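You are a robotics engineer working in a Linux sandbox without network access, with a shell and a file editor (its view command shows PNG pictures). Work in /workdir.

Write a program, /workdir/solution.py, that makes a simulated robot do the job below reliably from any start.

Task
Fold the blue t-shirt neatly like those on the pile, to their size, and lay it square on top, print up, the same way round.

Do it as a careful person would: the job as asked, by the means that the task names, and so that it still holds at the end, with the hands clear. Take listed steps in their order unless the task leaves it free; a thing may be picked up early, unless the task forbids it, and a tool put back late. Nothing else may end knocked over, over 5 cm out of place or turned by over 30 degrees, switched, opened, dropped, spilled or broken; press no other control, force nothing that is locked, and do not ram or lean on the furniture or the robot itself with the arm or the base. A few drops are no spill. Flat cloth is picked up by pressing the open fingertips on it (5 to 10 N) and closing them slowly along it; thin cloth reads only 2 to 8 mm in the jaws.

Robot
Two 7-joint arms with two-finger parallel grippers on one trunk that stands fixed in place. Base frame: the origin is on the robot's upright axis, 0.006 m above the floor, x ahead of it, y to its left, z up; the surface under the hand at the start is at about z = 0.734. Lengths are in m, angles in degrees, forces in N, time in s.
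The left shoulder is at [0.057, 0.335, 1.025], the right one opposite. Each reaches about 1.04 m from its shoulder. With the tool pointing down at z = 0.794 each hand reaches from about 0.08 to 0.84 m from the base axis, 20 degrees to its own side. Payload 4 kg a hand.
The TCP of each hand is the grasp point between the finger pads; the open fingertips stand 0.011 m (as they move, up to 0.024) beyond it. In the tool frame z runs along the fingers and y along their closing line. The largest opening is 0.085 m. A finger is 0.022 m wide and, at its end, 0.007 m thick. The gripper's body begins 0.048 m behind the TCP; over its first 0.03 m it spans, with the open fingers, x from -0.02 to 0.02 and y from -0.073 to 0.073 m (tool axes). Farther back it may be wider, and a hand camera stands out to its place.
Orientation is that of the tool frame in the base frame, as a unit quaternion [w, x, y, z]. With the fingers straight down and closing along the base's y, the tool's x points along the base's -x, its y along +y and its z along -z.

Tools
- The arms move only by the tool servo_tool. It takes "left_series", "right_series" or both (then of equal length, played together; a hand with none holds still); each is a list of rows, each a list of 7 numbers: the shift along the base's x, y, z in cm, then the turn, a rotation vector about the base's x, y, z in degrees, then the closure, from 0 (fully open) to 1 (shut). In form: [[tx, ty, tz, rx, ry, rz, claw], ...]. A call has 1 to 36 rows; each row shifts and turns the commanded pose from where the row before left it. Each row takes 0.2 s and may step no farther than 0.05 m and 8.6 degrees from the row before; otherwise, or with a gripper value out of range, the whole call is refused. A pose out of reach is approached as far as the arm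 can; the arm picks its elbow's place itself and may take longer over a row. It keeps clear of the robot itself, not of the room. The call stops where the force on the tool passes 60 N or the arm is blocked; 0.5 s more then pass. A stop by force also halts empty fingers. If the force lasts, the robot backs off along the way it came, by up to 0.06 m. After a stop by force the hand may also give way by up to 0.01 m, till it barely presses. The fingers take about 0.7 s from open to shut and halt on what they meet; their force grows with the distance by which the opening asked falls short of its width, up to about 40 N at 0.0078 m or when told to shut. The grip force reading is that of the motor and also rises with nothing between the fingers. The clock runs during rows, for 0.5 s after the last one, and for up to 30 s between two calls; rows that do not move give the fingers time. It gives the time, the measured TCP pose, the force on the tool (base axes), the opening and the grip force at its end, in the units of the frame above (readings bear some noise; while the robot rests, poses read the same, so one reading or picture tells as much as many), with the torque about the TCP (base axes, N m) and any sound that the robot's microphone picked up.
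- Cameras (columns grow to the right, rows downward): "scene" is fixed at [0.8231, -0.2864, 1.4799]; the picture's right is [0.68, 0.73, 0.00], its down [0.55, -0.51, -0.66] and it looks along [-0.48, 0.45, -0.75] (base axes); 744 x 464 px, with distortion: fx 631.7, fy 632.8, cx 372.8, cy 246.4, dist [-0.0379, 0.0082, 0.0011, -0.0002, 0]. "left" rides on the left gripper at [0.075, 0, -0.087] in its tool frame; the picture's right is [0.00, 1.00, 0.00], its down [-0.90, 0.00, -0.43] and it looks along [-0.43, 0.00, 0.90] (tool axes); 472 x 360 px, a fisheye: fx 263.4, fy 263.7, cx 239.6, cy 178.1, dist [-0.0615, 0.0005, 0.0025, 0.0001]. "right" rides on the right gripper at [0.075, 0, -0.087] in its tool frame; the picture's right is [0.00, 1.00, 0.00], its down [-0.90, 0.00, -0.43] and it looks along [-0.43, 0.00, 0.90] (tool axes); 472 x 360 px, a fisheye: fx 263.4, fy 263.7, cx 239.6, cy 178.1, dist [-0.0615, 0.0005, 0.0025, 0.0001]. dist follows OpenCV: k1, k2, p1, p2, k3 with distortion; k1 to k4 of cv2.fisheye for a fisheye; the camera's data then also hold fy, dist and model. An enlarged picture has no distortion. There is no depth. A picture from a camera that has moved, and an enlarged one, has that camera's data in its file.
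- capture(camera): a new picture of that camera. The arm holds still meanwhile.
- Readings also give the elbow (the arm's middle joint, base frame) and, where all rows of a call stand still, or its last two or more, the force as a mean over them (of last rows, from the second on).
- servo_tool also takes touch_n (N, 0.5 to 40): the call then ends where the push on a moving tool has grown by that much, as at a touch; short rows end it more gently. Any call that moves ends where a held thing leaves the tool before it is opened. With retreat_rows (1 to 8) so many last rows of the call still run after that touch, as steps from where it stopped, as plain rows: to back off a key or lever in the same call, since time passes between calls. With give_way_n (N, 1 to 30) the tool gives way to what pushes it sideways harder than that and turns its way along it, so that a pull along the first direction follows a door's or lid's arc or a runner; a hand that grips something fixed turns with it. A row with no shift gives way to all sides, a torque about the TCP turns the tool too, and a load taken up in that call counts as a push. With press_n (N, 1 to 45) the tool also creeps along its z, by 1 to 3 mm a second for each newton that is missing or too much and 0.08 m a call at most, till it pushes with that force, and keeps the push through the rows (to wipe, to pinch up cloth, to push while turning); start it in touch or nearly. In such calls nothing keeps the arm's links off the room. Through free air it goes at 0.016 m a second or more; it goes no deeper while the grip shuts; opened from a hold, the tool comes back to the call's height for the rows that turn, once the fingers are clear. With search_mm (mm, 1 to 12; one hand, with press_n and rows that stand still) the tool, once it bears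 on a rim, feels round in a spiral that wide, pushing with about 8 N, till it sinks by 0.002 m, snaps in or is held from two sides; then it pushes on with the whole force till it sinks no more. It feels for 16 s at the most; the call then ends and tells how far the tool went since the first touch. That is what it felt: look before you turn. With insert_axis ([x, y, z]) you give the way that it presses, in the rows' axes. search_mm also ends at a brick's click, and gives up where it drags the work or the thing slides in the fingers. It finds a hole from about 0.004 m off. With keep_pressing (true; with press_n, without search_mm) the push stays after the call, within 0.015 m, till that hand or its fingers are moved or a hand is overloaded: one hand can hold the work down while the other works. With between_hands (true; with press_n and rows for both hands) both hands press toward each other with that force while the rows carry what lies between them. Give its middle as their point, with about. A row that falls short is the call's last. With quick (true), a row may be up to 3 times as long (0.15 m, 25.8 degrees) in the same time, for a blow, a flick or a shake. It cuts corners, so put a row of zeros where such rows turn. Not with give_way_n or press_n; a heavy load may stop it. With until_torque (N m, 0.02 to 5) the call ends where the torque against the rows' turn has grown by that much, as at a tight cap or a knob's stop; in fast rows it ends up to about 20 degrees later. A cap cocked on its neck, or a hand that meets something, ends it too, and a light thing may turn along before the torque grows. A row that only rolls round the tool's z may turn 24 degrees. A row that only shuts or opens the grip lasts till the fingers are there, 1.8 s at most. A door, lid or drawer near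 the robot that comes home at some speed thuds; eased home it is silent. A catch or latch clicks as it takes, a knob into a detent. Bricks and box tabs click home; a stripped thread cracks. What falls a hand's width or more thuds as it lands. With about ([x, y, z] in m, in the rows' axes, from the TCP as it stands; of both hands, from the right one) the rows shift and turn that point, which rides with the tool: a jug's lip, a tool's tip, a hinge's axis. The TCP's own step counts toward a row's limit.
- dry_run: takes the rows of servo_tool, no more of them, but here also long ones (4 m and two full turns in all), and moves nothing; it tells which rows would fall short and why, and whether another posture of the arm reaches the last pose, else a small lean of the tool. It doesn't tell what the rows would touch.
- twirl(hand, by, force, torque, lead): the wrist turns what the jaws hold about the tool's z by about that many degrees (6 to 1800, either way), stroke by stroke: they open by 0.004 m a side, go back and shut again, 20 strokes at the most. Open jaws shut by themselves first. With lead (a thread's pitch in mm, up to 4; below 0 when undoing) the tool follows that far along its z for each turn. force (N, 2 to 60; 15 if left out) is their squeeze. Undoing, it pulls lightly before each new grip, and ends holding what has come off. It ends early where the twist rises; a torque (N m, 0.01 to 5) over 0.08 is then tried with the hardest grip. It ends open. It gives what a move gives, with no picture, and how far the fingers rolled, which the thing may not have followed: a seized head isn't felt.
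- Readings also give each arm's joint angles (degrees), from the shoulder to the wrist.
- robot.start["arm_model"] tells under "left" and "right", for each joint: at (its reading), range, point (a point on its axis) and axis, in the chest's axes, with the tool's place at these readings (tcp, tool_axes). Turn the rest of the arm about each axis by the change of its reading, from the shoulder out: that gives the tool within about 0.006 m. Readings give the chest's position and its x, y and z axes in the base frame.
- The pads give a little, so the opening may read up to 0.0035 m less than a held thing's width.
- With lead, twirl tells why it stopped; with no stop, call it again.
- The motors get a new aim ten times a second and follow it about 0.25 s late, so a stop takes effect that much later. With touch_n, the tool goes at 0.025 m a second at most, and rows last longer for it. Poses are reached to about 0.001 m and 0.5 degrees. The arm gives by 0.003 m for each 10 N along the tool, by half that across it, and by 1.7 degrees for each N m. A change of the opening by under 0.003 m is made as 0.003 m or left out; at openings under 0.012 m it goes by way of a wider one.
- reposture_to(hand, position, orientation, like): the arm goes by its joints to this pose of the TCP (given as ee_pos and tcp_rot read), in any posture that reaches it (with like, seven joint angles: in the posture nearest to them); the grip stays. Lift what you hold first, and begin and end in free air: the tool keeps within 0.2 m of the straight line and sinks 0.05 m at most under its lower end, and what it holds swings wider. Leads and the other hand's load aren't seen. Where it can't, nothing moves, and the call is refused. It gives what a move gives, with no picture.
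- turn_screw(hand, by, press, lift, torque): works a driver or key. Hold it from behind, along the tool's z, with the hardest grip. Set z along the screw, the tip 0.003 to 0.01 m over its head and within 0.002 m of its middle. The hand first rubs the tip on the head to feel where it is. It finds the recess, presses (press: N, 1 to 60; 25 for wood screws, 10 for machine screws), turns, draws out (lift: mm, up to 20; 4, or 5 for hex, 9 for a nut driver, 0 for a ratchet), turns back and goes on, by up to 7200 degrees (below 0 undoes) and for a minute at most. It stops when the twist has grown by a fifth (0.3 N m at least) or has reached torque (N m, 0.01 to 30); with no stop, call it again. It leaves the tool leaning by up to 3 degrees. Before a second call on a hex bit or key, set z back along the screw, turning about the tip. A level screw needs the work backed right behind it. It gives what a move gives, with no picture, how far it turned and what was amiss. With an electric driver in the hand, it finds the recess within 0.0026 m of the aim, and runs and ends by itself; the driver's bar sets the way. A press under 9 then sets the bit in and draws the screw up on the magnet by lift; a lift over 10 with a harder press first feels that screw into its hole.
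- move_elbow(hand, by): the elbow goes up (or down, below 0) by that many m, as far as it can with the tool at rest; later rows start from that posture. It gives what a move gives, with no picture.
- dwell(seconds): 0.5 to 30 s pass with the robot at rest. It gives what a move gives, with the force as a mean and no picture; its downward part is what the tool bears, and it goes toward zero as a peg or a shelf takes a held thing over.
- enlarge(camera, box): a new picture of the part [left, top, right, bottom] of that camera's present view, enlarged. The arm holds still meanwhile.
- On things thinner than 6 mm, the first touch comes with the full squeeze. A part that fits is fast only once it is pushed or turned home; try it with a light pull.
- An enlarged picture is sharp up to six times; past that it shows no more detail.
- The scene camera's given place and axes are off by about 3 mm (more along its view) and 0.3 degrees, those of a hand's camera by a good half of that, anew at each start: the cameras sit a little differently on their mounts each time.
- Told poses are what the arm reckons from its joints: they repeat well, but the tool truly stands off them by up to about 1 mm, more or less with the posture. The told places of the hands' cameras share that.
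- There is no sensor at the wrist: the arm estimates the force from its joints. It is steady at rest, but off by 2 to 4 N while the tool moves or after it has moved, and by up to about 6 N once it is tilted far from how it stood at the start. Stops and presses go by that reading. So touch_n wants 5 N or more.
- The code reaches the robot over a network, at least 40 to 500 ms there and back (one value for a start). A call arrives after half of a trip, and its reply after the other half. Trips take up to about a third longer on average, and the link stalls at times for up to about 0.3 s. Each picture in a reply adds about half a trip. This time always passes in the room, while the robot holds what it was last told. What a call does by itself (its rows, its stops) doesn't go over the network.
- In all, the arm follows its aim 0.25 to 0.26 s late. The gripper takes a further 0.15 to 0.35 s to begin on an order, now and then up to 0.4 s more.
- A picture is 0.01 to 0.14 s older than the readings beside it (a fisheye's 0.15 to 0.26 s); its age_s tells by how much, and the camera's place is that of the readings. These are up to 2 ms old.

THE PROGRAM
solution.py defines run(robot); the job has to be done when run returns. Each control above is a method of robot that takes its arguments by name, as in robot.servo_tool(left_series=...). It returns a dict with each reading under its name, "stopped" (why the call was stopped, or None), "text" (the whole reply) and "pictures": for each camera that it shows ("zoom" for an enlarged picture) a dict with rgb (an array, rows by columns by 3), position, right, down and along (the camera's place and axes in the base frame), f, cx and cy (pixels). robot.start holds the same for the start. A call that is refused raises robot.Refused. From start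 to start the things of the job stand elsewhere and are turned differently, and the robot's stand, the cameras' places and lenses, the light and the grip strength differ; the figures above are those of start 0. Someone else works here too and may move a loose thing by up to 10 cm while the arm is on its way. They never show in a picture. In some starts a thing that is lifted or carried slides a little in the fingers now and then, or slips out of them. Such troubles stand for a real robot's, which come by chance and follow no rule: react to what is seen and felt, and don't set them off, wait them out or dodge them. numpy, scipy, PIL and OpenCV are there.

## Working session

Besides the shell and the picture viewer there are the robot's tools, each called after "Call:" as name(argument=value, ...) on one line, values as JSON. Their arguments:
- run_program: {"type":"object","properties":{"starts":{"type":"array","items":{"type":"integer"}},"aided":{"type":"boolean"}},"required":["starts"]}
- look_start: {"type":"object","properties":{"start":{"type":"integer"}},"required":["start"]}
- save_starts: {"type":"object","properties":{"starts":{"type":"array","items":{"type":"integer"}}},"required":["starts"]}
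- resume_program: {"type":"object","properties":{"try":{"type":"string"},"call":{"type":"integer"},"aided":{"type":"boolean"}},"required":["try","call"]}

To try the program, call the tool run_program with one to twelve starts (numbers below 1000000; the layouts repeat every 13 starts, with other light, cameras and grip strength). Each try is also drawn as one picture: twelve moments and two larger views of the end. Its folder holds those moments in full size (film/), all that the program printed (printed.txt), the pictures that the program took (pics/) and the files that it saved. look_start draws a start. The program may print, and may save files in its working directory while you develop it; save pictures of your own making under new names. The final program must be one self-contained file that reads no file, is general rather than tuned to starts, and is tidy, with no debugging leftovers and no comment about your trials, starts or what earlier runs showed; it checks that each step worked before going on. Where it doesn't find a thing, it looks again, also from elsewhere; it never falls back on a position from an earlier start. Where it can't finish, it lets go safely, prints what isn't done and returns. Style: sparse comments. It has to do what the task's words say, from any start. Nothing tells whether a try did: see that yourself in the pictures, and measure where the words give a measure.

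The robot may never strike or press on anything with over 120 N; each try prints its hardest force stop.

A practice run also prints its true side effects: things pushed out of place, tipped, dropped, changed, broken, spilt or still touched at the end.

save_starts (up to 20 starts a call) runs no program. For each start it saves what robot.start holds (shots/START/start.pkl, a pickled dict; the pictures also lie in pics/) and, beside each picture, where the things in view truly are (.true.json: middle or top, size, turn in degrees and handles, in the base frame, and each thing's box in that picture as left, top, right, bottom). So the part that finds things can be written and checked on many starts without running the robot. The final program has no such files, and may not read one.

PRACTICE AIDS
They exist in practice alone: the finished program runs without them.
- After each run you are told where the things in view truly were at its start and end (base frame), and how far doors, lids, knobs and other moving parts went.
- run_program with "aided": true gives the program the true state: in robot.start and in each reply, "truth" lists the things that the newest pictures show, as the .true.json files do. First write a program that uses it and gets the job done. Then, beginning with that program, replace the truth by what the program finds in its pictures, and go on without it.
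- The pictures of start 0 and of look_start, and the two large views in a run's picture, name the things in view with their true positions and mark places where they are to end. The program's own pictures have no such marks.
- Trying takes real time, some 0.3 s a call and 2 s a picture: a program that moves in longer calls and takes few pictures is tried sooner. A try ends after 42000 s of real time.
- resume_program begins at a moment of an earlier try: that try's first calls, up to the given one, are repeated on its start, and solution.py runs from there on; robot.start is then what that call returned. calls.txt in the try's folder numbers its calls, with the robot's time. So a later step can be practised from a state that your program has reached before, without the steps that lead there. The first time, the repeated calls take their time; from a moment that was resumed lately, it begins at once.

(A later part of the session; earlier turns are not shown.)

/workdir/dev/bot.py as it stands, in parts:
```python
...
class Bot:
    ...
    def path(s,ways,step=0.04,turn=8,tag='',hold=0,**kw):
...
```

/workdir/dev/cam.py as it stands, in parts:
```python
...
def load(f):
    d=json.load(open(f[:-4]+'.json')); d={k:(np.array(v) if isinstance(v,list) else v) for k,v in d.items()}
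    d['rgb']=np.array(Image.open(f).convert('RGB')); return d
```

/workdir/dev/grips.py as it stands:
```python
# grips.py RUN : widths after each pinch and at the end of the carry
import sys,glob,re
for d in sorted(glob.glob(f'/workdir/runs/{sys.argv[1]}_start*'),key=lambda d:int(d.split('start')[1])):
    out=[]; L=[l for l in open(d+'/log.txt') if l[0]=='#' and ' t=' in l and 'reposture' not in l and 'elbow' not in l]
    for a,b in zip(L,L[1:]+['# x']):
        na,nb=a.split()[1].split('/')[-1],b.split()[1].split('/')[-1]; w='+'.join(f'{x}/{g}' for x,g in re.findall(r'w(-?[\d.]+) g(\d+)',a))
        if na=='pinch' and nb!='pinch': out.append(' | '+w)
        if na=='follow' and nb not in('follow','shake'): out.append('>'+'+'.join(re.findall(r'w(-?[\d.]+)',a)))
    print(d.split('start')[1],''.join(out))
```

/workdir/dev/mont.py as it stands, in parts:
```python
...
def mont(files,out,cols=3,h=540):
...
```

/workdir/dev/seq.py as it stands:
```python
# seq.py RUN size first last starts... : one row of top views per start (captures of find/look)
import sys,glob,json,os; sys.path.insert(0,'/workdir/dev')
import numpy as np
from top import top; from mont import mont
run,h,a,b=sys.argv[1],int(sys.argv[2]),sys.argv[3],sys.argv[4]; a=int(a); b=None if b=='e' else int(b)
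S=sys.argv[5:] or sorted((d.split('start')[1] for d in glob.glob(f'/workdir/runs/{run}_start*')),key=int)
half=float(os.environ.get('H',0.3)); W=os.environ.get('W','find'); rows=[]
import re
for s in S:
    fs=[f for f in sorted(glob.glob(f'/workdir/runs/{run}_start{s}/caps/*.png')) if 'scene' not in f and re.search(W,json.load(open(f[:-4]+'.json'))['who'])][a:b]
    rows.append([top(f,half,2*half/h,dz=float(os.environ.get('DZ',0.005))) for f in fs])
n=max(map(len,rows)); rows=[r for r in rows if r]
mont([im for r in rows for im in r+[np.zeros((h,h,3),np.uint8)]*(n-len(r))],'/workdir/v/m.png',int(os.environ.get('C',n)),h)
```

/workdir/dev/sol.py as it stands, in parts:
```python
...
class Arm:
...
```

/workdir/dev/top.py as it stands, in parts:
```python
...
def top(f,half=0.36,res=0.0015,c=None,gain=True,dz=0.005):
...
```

Call:
run_program(starts=[0,1,2,3,4,5,6,7,8,9,10,11], aided=true)

```text
start 0: the program ran to its end; ended at 286 s after 120 calls; force stops 0; side effects: none; picture: runs/012_start0/film.png
truly, at the start (base frame, m): blue t-shirt middle [0.675, 0.111, 0.76], its own corners (two of the hem, then the upper outer ends) [[0.691, 0.1, 0.735], [0.672, 0.165, 0.735], [0.66, 0.205, 0.739], [0.721, 0.024, 0.735]], the middle of its top edge [0.703, 0.223, 0.735], 24% lying open; folded blue t-shirt middle [0.559, -0.164, 0.765], turned -96.0 degrees; folded blue t-shirt middle [0.569, -0.164, 0.744], turned -99.0 degrees
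truly, at the end (base frame, m): blue t-shirt middle [0.576, -0.141, 0.796], its own corners (two of the hem, then the upper outer ends) [[0.663, -0.063, 0.766], [0.646, -0.173, 0.788], [0.601, -0.112, 0.794], [0.626, -0.13, 0.787]], the middle of its top edge [0.668, -0.122, 0.787], 22% lying open

start 1: the program ran to its end; ended at 266 s after 113 calls; force stops 0; side effects: none; picture: runs/012_start1/film.png
truly, at the start (base frame, m): blue t-shirt middle [0.441, -0.018, 0.773], its own corners (two of the hem, then the upper outer ends) [[0.459, -0.025, 0.749], [0.426, 0.033, 0.749], [0.405, 0.069, 0.753], [0.506, -0.093, 0.748]], the middle of its top edge [0.443, 0.097, 0.749], 24% lying open; folded blue t-shirt middle [0.444, -0.384, 0.779], turned -92.0 degrees; folded blue t-shirt middle [0.455, -0.381, 0.758], turned -95.0 degrees
truly, at the end (base frame, m): blue t-shirt middle [0.459, -0.379, 0.81], its own corners (two of the hem, then the upper outer ends) [[0.549, -0.314, 0.799], [0.518, -0.385, 0.792], [0.519, -0.363, 0.808], [0.527, -0.382, 0.792]], the middle of its top edge [0.557, -0.401, 0.794], 23% lying open

start 2: the program ran to its end; ended at 321 s after 129 calls; force stops 0; side effects: none; picture: runs/012_start2/film.png
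truly, at the start (base frame, m): blue t-shirt middle [0.603, -0.016, 0.765], its own corners (two of the hem, then the upper outer ends) [[0.618, -0.027, 0.74], [0.603, 0.038, 0.74], [0.593, 0.079, 0.744], [0.644, -0.106, 0.74]], the middle of its top edge [0.637, 0.094, 0.741], 24% lying open; folded blue t-shirt middle [0.52, -0.366, 0.77], turned -96.0 degrees; folded blue t-shirt middle [0.53, -0.364, 0.749], turned -99.0 degrees
truly, at the end (base frame, m): blue t-shirt middle [0.523, -0.363, 0.8], its own corners (two of the hem, then the upper outer ends) [[0.628, -0.316, 0.788], [0.574, -0.428, 0.792], [0.559, -0.338, 0.803], [0.584, -0.375, 0.785]], the middle of its top edge [0.617, -0.38, 0.782], 24% lying open

start 3: the program ran to its end; ended at 175 s after 76 calls; force stops 0; side effects: shop shirt is still touched; picture: runs/012_start3/film.png
truly, at the start (base frame, m): blue t-shirt middle [0.636, 0.013, 0.772], its own corners (two of the hem, then the upper outer ends) [[0.654, 0.005, 0.747], [0.624, 0.065, 0.747], [0.604, 0.102, 0.751], [0.697, -0.065, 0.747]], the middle of its top edge [0.644, 0.128, 0.747], 24% lying open; folded blue t-shirt middle [0.563, -0.295, 0.777], turned -69.0 degrees; folded blue t-shirt middle [0.57, -0.291, 0.756], turned -71.0 degrees
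truly, at the end (base frame, m): blue t-shirt middle [0.615, 0.104, 0.754], its own corners (two of the hem, then the upper outer ends) [[0.637, 0.317, 0.77], [0.718, 0.291, 0.774], [0.58, 0.015, 0.754], [0.614, 0.011, 0.775]], the middle of its top edge [0.585, -0.089, 0.748], 53% lying open
Slipped('the cloth is not in the fingers')

start 4: the program ran to its end; ended at 254 s after 109 calls; force stops 0; side effects: none; picture: runs/012_start4/film.png
truly, at the start (base frame, m): blue t-shirt middle [0.605, 0.076, 0.769], its own corners (two of the hem, then the upper outer ends) [[0.622, 0.07, 0.745], [0.587, 0.126, 0.745], [0.565, 0.162, 0.749], [0.672, 0.004, 0.745]], the middle of its top edge [0.602, 0.191, 0.745], 24% lying open; folded blue t-shirt middle [0.579, -0.268, 0.775], turned -117.0 degrees; folded blue t-shirt middle [0.588, -0.265, 0.754], turned -119.0 degrees
truly, at the end (base frame, m): blue t-shirt middle [0.61, -0.27, 0.803], its own corners (two of the hem, then the upper outer ends) [[0.716, -0.228, 0.75], [0.671, -0.289, 0.789], [0.698, -0.39, 0.795], [0.696, -0.26, 0.797]], the middle of its top edge [0.703, -0.271, 0.811], 26% lying open

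start 5: the program ran to its end; ended at 260 s after 105 calls; force stops 0; side effects: none; picture: runs/012_start5/film.png
truly, at the start (base frame, m): blue t-shirt middle [0.525, 0.005, 0.766], its own corners (two of the hem, then the upper outer ends) [[0.542, -0.004, 0.741], [0.516, 0.058, 0.741], [0.5, 0.097, 0.745], [0.581, -0.077, 0.741]], the middle of its top edge [0.541, 0.119, 0.741], 24% lying open; folded blue t-shirt middle [0.418, -0.421, 0.771], turned -87.0 degrees; folded blue t-shirt middle [0.431, -0.411, 0.75], turned -90.0 degrees
truly, at the end (base frame, m): blue t-shirt middle [0.564, -0.011, 0.743], its own corners (two of the hem, then the upper outer ends) [[0.749, 0.191, 0.758], [0.445, 0.23, 0.752], [0.305, -0.08, 0.75], [0.786, -0.153, 0.753]], the middle of its top edge [0.537, -0.202, 0.742], 99% lying open
Failure('the shirt could not be spread flat')

start 6: the program ran to its end; ended at 245 s after 101 calls; force stops 0; side effects: none; picture: runs/012_start6/film.png
truly, at the start (base frame, m): blue t-shirt middle [0.589, -0.128, 0.765], its own corners (two of the hem, then the upper outer ends) [[0.602, -0.142, 0.741], [0.598, -0.075, 0.741], [0.595, -0.033, 0.745], [0.614, -0.223, 0.74]], the middle of its top edge [0.641, -0.025, 0.741], 24% lying open; folded blue t-shirt middle [0.52, -0.376, 0.771], turned -87.0 degrees; folded blue t-shirt middle [0.532, -0.367, 0.75], turned -90.0 degrees
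truly, at the end (base frame, m): blue t-shirt middle [0.601, 0.011, 0.743], its own corners (two of the hem, then the upper outer ends) [[0.789, 0.209, 0.749], [0.505, 0.256, 0.748], [0.343, -0.044, 0.748], [0.821, -0.138, 0.754]], the middle of its top edge [0.566, -0.18, 0.741], 98% lying open
Failure('the shirt could not be spread flat')

start 7: the program ran to its end; ended at 314 s after 122 calls; force stops 0; side effects: none; picture: runs/012_start7/film.png
truly, at the start (base frame, m): blue t-shirt middle [0.629, 0.029, 0.763], its own corners (two of the hem, then the upper outer ends) [[0.642, 0.015, 0.739], [0.638, 0.082, 0.739], [0.634, 0.124, 0.743], [0.656, -0.066, 0.738]], the middle of its top edge [0.68, 0.132, 0.739], 24% lying open; folded blue t-shirt middle [0.611, -0.261, 0.769], turned -114.0 degrees; folded blue t-shirt middle [0.621, -0.258, 0.748], turned -117.0 degrees
truly, at the end (base frame, m): blue t-shirt middle [0.644, -0.257, 0.797], its own corners (two of the hem, then the upper outer ends) [[0.714, -0.229, 0.781], [0.683, -0.304, 0.781], [0.722, -0.349, 0.751], [0.69, -0.283, 0.797]], the middle of its top edge [0.739, -0.232, 0.772], 25% lying open

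start 8: the program ran to its end; ended at 247 s after 88 calls; force stops 0; side effects: none; picture: runs/012_start8/film.png
truly, at the start (base frame, m): blue t-shirt middle [0.67, 0.009, 0.76], its own corners (two of the hem, then the upper outer ends) [[0.686, -0.001, 0.736], [0.664, 0.063, 0.736], [0.65, 0.102, 0.74], [0.72, -0.076, 0.735]], the middle of its top edge [0.693, 0.122, 0.736], 24% lying open; folded blue t-shirt middle [0.663, -0.336, 0.766], turned -80.0 degrees; folded blue t-shirt middle [0.674, -0.324, 0.744], turned -82.0 degrees
truly, at the end (base frame, m): blue t-shirt middle [0.656, -0.021, 0.747], its own corners (two of the hem, then the upper outer ends) [[0.593, -0.126, 0.741], [0.703, -0.105, 0.759], [0.645, -0.036, 0.751], [0.663, -0.05, 0.759]], the middle of its top edge [0.645, -0.135, 0.736], 30% lying open
Refused('it found no way there; nothing moved')

start 9: the program ran to its end; ended at 290 s after 127 calls; force stops 0; side effects: none; picture: runs/012_start9/film.png
truly, at the start (base frame, m): blue t-shirt middle [0.622, 0.173, 0.77], its own corners (two of the hem, then the upper outer ends) [[0.641, 0.175, 0.745], [0.583, 0.21, 0.745], [0.547, 0.231, 0.749], [0.715, 0.14, 0.745]], the middle of its top edge [0.567, 0.273, 0.745], 24% lying open; folded blue t-shirt middle [0.616, -0.202, 0.775], turned -84.0 degrees; folded blue t-shirt middle [0.625, -0.198, 0.754], turned -86.0 degrees
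truly, at the end (base frame, m): blue t-shirt middle [0.638, -0.185, 0.803], its own corners (two of the hem, then the upper outer ends) [[0.677, -0.118, 0.788], [0.698, -0.209, 0.787], [0.784, -0.225, 0.764], [0.685, -0.18, 0.789]], the middle of its top edge [0.72, -0.144, 0.787], 26% lying open

start 10: the program ran to its end; ended at 310 s after 128 calls; force stops 0; side effects: none; picture: runs/012_start10/film.png
truly, at the start (base frame, m): blue t-shirt middle [0.626, -0.236, 0.773], its own corners (two of the hem, then the upper outer ends) [[0.644, -0.235, 0.749], [0.59, -0.197, 0.749], [0.555, -0.173, 0.753], [0.716, -0.276, 0.749]], the middle of its top edge [0.578, -0.132, 0.749], 24% lying open
truly, at the end (base frame, m): blue t-shirt middle [0.657, -0.666, 0.807], its own corners (two of the hem, then the upper outer ends) [[0.682, -0.614, 0.794], [0.71, -0.65, 0.792], [0.784, -0.703, 0.766], [0.707, -0.573, 0.791]], the middle of its top edge [0.755, -0.644, 0.784], 26% lying open

start 11: the program ran to its end; ended at 273 s after 113 calls; force stops 0; side effects: none; picture: runs/012_start11/film.png
truly, at the start (base frame, m): blue t-shirt middle [0.622, -0.132, 0.757], its own corners (two of the hem, then the upper outer ends) [[0.639, -0.139, 0.732], [0.605, -0.081, 0.732], [0.583, -0.045, 0.736], [0.688, -0.205, 0.732]], the middle of its top edge [0.621, -0.017, 0.732], 24% lying open; folded blue t-shirt middle [0.56, -0.452, 0.762], turned -71.0 degrees; folded blue t-shirt middle [0.568, -0.447, 0.741], turned -73.0 degrees
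truly, at the end (base frame, m): blue t-shirt middle [0.567, -0.444, 0.793], its own corners (two of the hem, then the upper outer ends) [[0.633, -0.396, 0.778], [0.617, -0.46, 0.774], [0.623, -0.411, 0.797], [0.625, -0.443, 0.783]], the middle of its top edge [0.665, -0.425, 0.774], 24% lying open
```

```bash
cd /workdir && W=flatten C=10 python3 dev/seq.py 012 196 1 6; for s in 0 1 2 3 4 5 6 7 8 9 10 11; do echo $s $(grep -h "^shirt\|SLIP" runs/012_start$s/log.txt | tail -n +3 | sed 's/shirt/|/; s/False/-/; s/0\././g'); done
```

```text
0 | .59 .45 - 1 [.201 .138 .245 .015] | .99 .87 - 2 [.016 .027 .013 .007] | 1.02 .91 - 2 [.008 .015 .014 .008]
1 | .59 .58 - 1 [.191 .139 .018 .243] | 1.0 .93 - 2 [.004 .007 .007 .015]
2 | .56 .4 - 1 [.195 .139 .247 .041] | .94 .75 - 2 [.015 .036 .02 .013] | 1.0 .92 - 2 [.006 .012 .013 .012]
3 | .58 .52 - 1 [.195 .136 .026 .241] | .99 .84 - 2 [.006 .016 .009 .019]
4 | .61 .51 - 1 [.188 .134 .239 .008] | 1.03 .93 - 2 [.007 .007 .011 .008]
5 | .57 .51 - 1 [.191 .138 .044 .241] | .83 .47 - 1 [.073 .038 .042 .082] | .87 .45 - 1 [.055 .042 .042 .076] | .9 .54 - 1 [.033 .024 .02 .044]
6 | .59 .47 - 1 [.184 .131 .235 .046] | .93 .6 - 1 [.01 .042 .027 .022] | .94 .51 - 0 [.044 .034 .029 .052] | .7 .62 - 1 [.011 .197 .034 .006]
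7 | .58 .5 - 1 [.189 .133 .034 .238] | .93 .62 - 2 [.019 .027 .022 .036] | .93 .64 - 2 [.034 .018 .012 .044]
8 | .6 .54 - 1 [.193 .137 .242 .008] | 1.0 .93 - 2 [.007 .011 .011 .006]
9 | .57 .51 - 1 [.191 .136 .042 .241] | .88 .55 - 1 [.012 .055 .03 .029] | .95 .74 - 2 [.01 .022 .024 .014]
10 | .61 .38 - 1 [.135 .148 .028 .215] | .94 .67 - 1 [.009 .059 .012 .026] | .96 .72 - 2 [.006 .033 .014 .012]
11 | .62 .61 - 1 [.188 .13 .016 .235] | 1.0 .95 - 2 [.005 .005 .008 .01 ]
```

View /workdir/v/m.png

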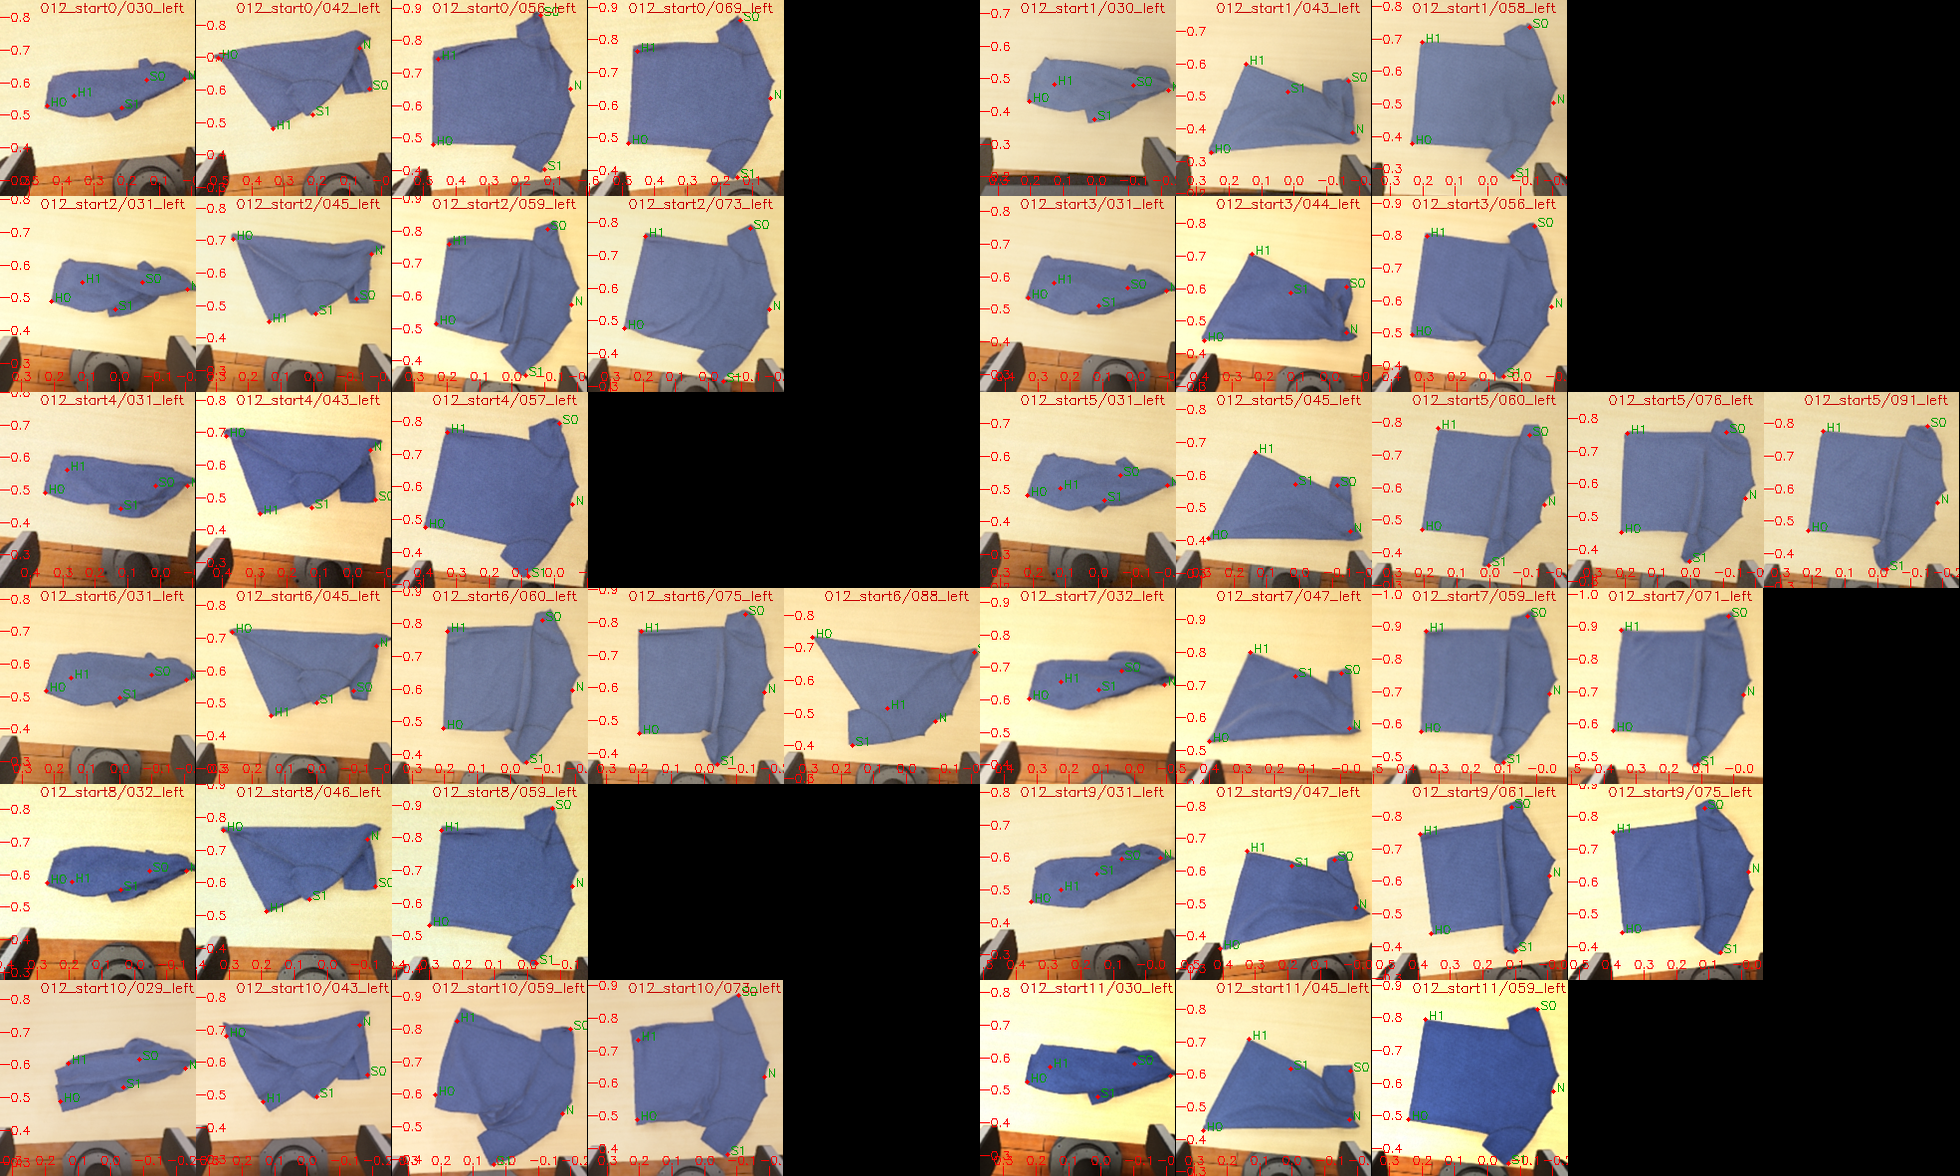

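```bash
cd /workdir && sed -i 's/if tr: c=np.mean(tr\[0\]\[.own_corners.\],0)\[:2\]/if tr: c=np.array(tr[0].get("middle",np.mean(tr[0]["own_corners"],0)))[:2]/' dev/top.py && W='^fold_in_half|^look' C=6 H=0.235 DZ=0.012 python3 dev/seq.py 012 325 0 e 0 1 2 4 7 8 9 10 11; for s in 0 1 2 4 7 8 9 10 11; do echo $s $(grep -h "^strip\|^parcel" runs/012_start$s/log.txt) $(grep -h "^offsets" runs/012_start$s/log.txt | tail -2); done; python3 dev/grips.py 012 | awk -F'|' '{print $1,$(NF-3),"|",$(NF-2),"|",$(NF-1),"|",$NF}'; grep -B3 REFUSED runs/012_start8/log.txt | tail -5 | cut -c1-220; grep -h -B1 "ease_elbow" runs/012_start2/log.txt | sed -E 's/L\[.*R\[/R[/' | tail -9 | cut -c1-200
```

```text
0 strip -0.005 0.433 [ 0.082 -0.092] [ 0.082 -0.102] [ 0.073 -0.102] parcel [0.004 0.002] 2.0 [0.22 0.183 0.905] offsets [-1.1 -0.4] [10, 50] offsets [-1.] [51]
1 strip -0.003 0.431 [ 0.089 -0.095] [ 0.099 -0.105] [ 0.102 -0.103] parcel [-0. 0.002] -0.0 [0.237 0.202 0.903] offsets [-0.7 -1.4] [10, 19] offsets [-0.5] [14]
2 strip -0.006 0.43 [ 0.078 -0.083] [ 0.097 -0.091] [ 0.098 -0.102] parcel [0.001 0. ] -1.6 [0.225 0.197 0.906] offsets [-0.5 -1.2] [11, 25] offsets [-1.3] [14]
4 strip -0.004 0.433 [ 0.103 -0.093] [ 0.111 -0.094] [ 0.109 -0.095] parcel [ 0.004 -0.001] 2.9 [0.228 0.205 0.885] offsets [-1.5 -0.7] [12, 43] offsets [-0.5] [31]
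7 strip -0.01 0.41 [ 0.071 -0.09 ] [ 0.078 -0.094] [ 0.066 -0.114] parcel [-0.002 0.003] -2.4 [0.227 0.181 0.839] offsets [-0.8 -0.7] [15, 48] offsets [-1.3] [52]
8 strip -0.001 0.433 [ 0.099 -0.092] [ 0.1 -0.101] [ 0.103 -0.102] offsets [1.8 2.6] [0, 1] offsets [-0.7 0.2] [13, 37]
9 strip 0.008 0.433 [ 0.097 -0.091] [ 0.1 -0.105] [ 0.105 -0.104] parcel [-0.004 -0. ] -0.5 [0.229 0.209 0.887] offsets [-1.6 -0.7] [11, 39] offsets [-0.9] [36]
10 strip 0.015 0.43 [ 0.094 -0.059] [ 0.092 -0.1 ] [ 0.085 -0.106] parcel [-0.005 -0.006] -0.1 [0.232 0.207 0.871] offsets [-0.8 -1.7] [10, 30] offsets [-1.5] [14]
11 strip -0.004 0.43 [ 0.09 -0.098] [ 0.097 -0.1 ] [ 0.1 -0.101] parcel [-0.001 0.001] 0.7 [0.23 0.2 0.9 ] offsets [-0.5 -1.3] [12, 28] offsets [-1.7] [14]
0    3.5/40+3.2/10>3.5+3.2  |  4.1/13+2.7/11>3.5+2.7  |  4.1/40+1.9/40>3.5+1.6  |  2.7/40>2.7
1    3.5/6+3.5/8>3.5+3.2  |  2.7/6+3.5/7>2.7+3.5  |  4.1/25+4.1/8>3.5+3.5  |  5.9/9>3.5
2    2.3/40+2.3/13>2.3+2.3  |  2.9/16+2.3/15>2.9+2.3  |  3.6/8+3.2/10>2.9+2.9  |  4.0/40>3.6
3    2.8/12+3.1/4>2.8+2.8  |  2.8/9+2.8/7>2.8+2.8  |  2.8/10+2.5/9>2.5+2.5  |  0.0/19+5.6/5
4    2.4/39+2.4/6>2.4+2.4  |  3.7/9+3.7/13>3.7+3.1  |  2.7/11+2.0/39>2.4+1.7  |  4.8/11>4.1>4.1
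5    3.6/11+4.0/8>3.6+4.0  |  3.6/8+3.2/29>3.6+3.2  |  4.0/11+3.6/29>4.0+3.6  |  3.2/5+3.6/9>3.2+3.6
6    2.9/11+3.6/14>2.9+3.6  |  2.9/11+2.1/44>2.9+2.1  |  4.4/6+5.5/8>4.0+5.1  |  3.6/44+2.1/44>3.6+2.1
7    2.7/44+2.4/20>2.7+2.4  |  3.2/16+2.4/7>3.2+2.4  |  3.6/16+2.7/10>3.2+2.4  |  2.7/45>2.4>2.4
8    4.0/9+3.2/12>4.0+3.2  |  3.6/6+1.6/40>3.2+1.6  |  2.8/16+3.2/8>2.8+3.2  |  2.8/7+3.6/8>2.4+3.2
9    2.7/24+3.2/6>2.5+3.2  |  2.7/25+3.2/8>2.7+3.2  |  3.5/24+4.5/5>3.2+2.5  |  4.0/25>3.5
10    3.2/33+2.0/10>3.2+2.0  |  2.9/15+2.3/11>2.9+2.9  |  4.8/21+2.0/33>4.4+2.0  |  4.8/6>4.4
11    3.1/21+2.8/6>3.1+2.8  |  2.8/5+2.5/21>2.8+2.5  |  3.9/5+3.6/4>3.1+2.0  |  5.3/21>3.9
#85 fold_in_half/fold/work/follow t=239.2 real=2055 L[ 0.72  -0.101  0.783] F[ 0 -1 -1] w2.4 g4 q11,-30 R[ 0.561 -0.102  0.781] F[ 0 -2  0] w3.2 g6 q2,-57 e-0.30 
#86 fold_in_half/fold/work/release t=243.8 real=2098 L[ 0.723 -0.091  0.918] F[0 0 0] w29.6 g0 q-9,-11 R[ 0.562 -0.09   0.918] F[-1 -2 -1] w29.2 g0 q45,-152 e-0.14 
#87 fold_in_half/fold/work/park t=246.7 real=2101 L[0.49  0.079 1.27 ] F[ 1 -1  0] w85.2 g0 q6,-36 R[ 0.5  -0.25  1.27] F[ 0 -1  0] w85.2 g0 q101,-172 e-0.21 
#88 fold_in_half/fold/work/park/raise_elbow/reposture REFUSED it found no way there; nothing moved
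#69 flatten/spread_by_side/spread/follow/ease_elbow t=179.3 real=1804 R[ 0.436 -0.09   0.996] F[-1  1  1] w1.2 g40 q-6,37 e-0.24  right hand out of reach, approached as far as the arm can: row 1
--
#99 fold_in_half/fold/work/follow t=258.9 real=2365 R[ 0.47  -0.095  0.857] F[-1 -1  2] w2.9 g10 q28,-48 e-0.16 
#100 fold_in_half/fold/work/follow/ease_elbow t=262.1 real=2395 R[ 0.465 -0.098  0.853] F[-1 -1  0] w2.9 g9 q18,-88 e-0.18  right hand out of reach, approached as far as the arm can: row 1
--
#117 cap left stack/view ([[0.64, -0.319, 0.83], [0.594, -0.425, 0.845], [0.665, -0.357, 0.91], [0.637, -0.39, 0.885]], [0.649, -0.385, 0.83], 0.13)
#118 stack/follow/ease_elbow t=300.5 real=2566 R[ 0.666 -0.383  1.066] F[-1  1  0] w3.6 g39 q24,-84 e-0.31  right hand out of reach, approached as far as the arm can: row 1
#119 stack/follow t=303.3 real=2591 R[ 0.519 -0.365  0.943] F[ 0 -1  0] w3.6 g40 q24,-83 e-0.30 
#120 stack/follow/ease_elbow t=304.3 real=2604 R[ 0.519 -0.365  0.943] F[ 0 -1  1] w3.6 g40 q24,-82 e-0.30  right hand out of reach, approached as far as the arm can: row 1
```

View /workdir/v/m.png

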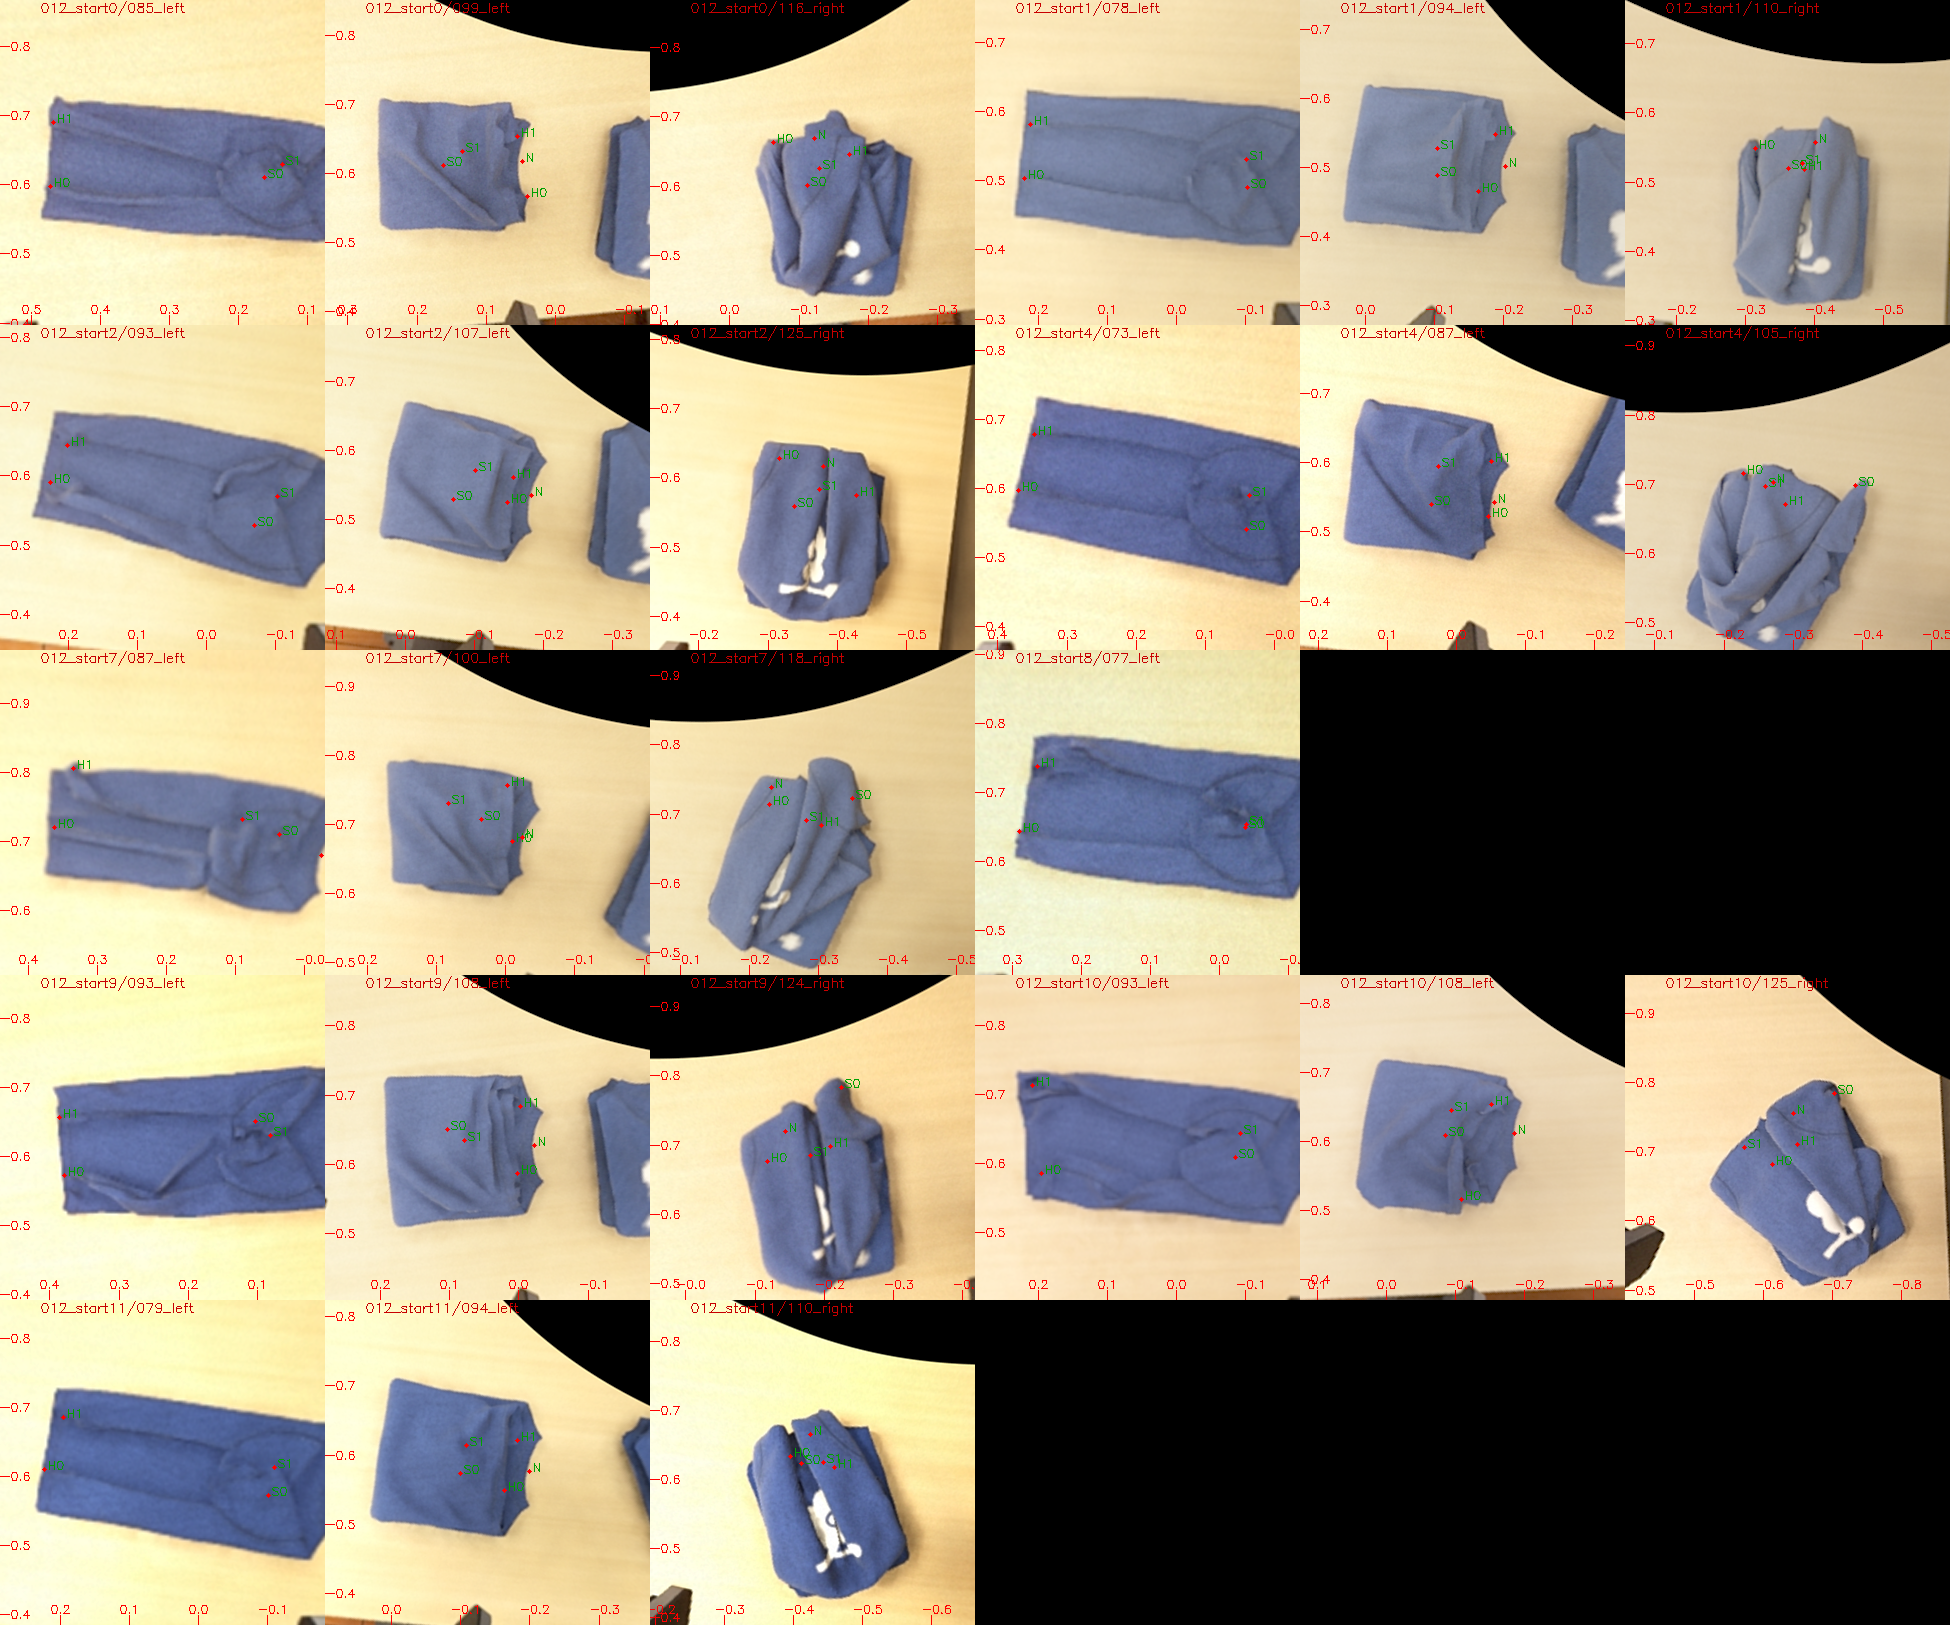

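```bash
cd /workdir && sed -n '/def draw_out/,/^def experiment/p' runs/007_start4/solution.py | head -70; python3 - <<'E'
import sys,pickle; sys.path[:0]=['dev']
from sol import *
s=pickle.load(open('shots/2/start.pkl','rb')); a=Arm(s['arm_model']['left'],np.array(s['chest position'])); print(a.upper,a.fore,a.hand,a.shoulder,np.degrees(a.range).round())
E
```

```text
    def draw_out(self):
        rig, bench = self.rig, self.bench
        mask = self.shirt()
        rim, centre = outline(mask), places(mask).mean(0)
        i = np.argmax(sharpness(rim, 4) + sharpness(rim) + 600 * dist(rim, centre))
        out = normals(rim, 8)[i]
        xy = rim[i] - 0.016 * out
        hand = "left"
        _, yaw, lean = rig.grip_at(hand, xy, heading(out) + 90)
        rig.go([{"right": np.array([0.36, max(bench.origin[1] - 0.48, -0.37), 1.25, 180, 25, 10, 0])}], 0.45)
        rig.pinch({hand: (xy, yaw, lean)})
        end = yaw + wrap(bench.angle + 90 - heading(out))
        P = lambda u, v, h: {hand: rig.pose(hand, bench.world([u, v]), h, end)}
        U = 0.17
        rig.go([{hand: rig.pose(hand, (xy + centre) / 2, 0.15, yaw)}, {hand: rig.pose(hand, centre, 0.42, (yaw + end) / 2)},
                P(U, -0.17, 0.58)], 0.35)
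        rig.check([hand])
        if SHAKE:
            rig.go([P(U, -0.17, 0.50), P(U, -0.17, 0.62)] * 3, 0.7)
        rig.go([P(U, -0.19, 0.50), P(U, -0.06, 0.36), P(U, 0.13, 0.17), P(U, 0.28, 0.03)], 0.35)
        rig.check([hand])
        mask = self.shirt("right")
        rim = outline(mask)
        i = np.argmax(dist(rim, rig.tip(hand)) + 0.0003 * sharpness(rim))
        out = normals(rim, 8)[i]
        xy = rim[i] - 0.016 * out
        _, yaw, lean = rig.grip_at("right", xy, heading(out) + 90)
        rig.pinch({"right": (xy, yaw, lean)})
        span = dist(xy, rig.tip(hand)) + STRETCH
        print("span", span)
        yaws = {"left": end, "right": yaw + wrap(bench.angle - 90 - heading(out))}
        Q = lambda u, h, s=span: {k: rig.pose(k, bench.world([u, SIDE[k] * s / 2]), h, yaws[k]) for k in HANDS}
        rig.go([Q(U, 0.15, span - 0.03), Q(0.08, 0.42)], 0.35)
        rig.check(HANDS)
        rig.view("scene")
        if SHAKE:
            rig.go([Q(0.08, 0.36), Q(0.08, 0.48)] * 3, 0.7)
        rig.go([Q(0.04, 0.33), Q(0.16, 0.2), Q(0.34, 0.04), Q(0.36, 0.012)], 0.35)
        rig.release(HANDS)
        self.park()
        self.shirt()
        self.shirt("right")
SHAKE = 1
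STRETCH = 0.02


def experiment(job,n,robot):
0.42085425030525714 0.314462096285069 0.30950012924068393 [0.0572 0.3347 1.0249] [[-175.  175.]
 [-126.  126.]
 [-175.  175.]
 [   2.  145.]
 [-175.  175.]
 [-117.  117.]
 [-175.  175.]]
```

```bash
cd /workdir && tail -18 runs/012_start3/log.txt | grep "^#\|^off\|^work\|^strip" | cut -c1-220; grep "^#\|^off\|^work" runs/011_start10/log.txt | tail -4 | cut -c1-200; python3 - <<'E'
import sys,glob; sys.path.insert(0,'dev')
from top import top; from mont import mont
f=sorted(glob.glob('runs/012_start3/caps/*left.png'))
mont([top(f[-1],0.26,0.0012),sorted(glob.glob('runs/012_start3/film/*'))[-1],sorted(glob.glob('runs/012_start11/film/*'))[-2]],'v/m.png',3,400)
E
```

```text
#112 fold/work/pinch t=272.6 real=2366 L[ 0.539 -0.184  0.776] F[-1  1 -1] w43.2 g0 R[ 0.667 -0.195  0.775] F[0 0 0] w42.8 g1 e-0.21 
#113 fold/work/pinch t=273.9 real=2392 L[ 0.539 -0.185  0.775] F[-2  2  6] w43.6 g2 R[ 0.668 -0.194  0.773] F[0 0 5] w42.8 g1 e-0.21 
offsets [2.3 2.3] [6, 22]
#114 fold/work/pinch t=276.4 real=2438 L[ 0.54  -0.166  0.777] F[-1 -1  7] w0.0 g26 R[ 0.673 -0.174  0.776] F[ 2 -2  3] w4.8 g17 e-0.20 
```

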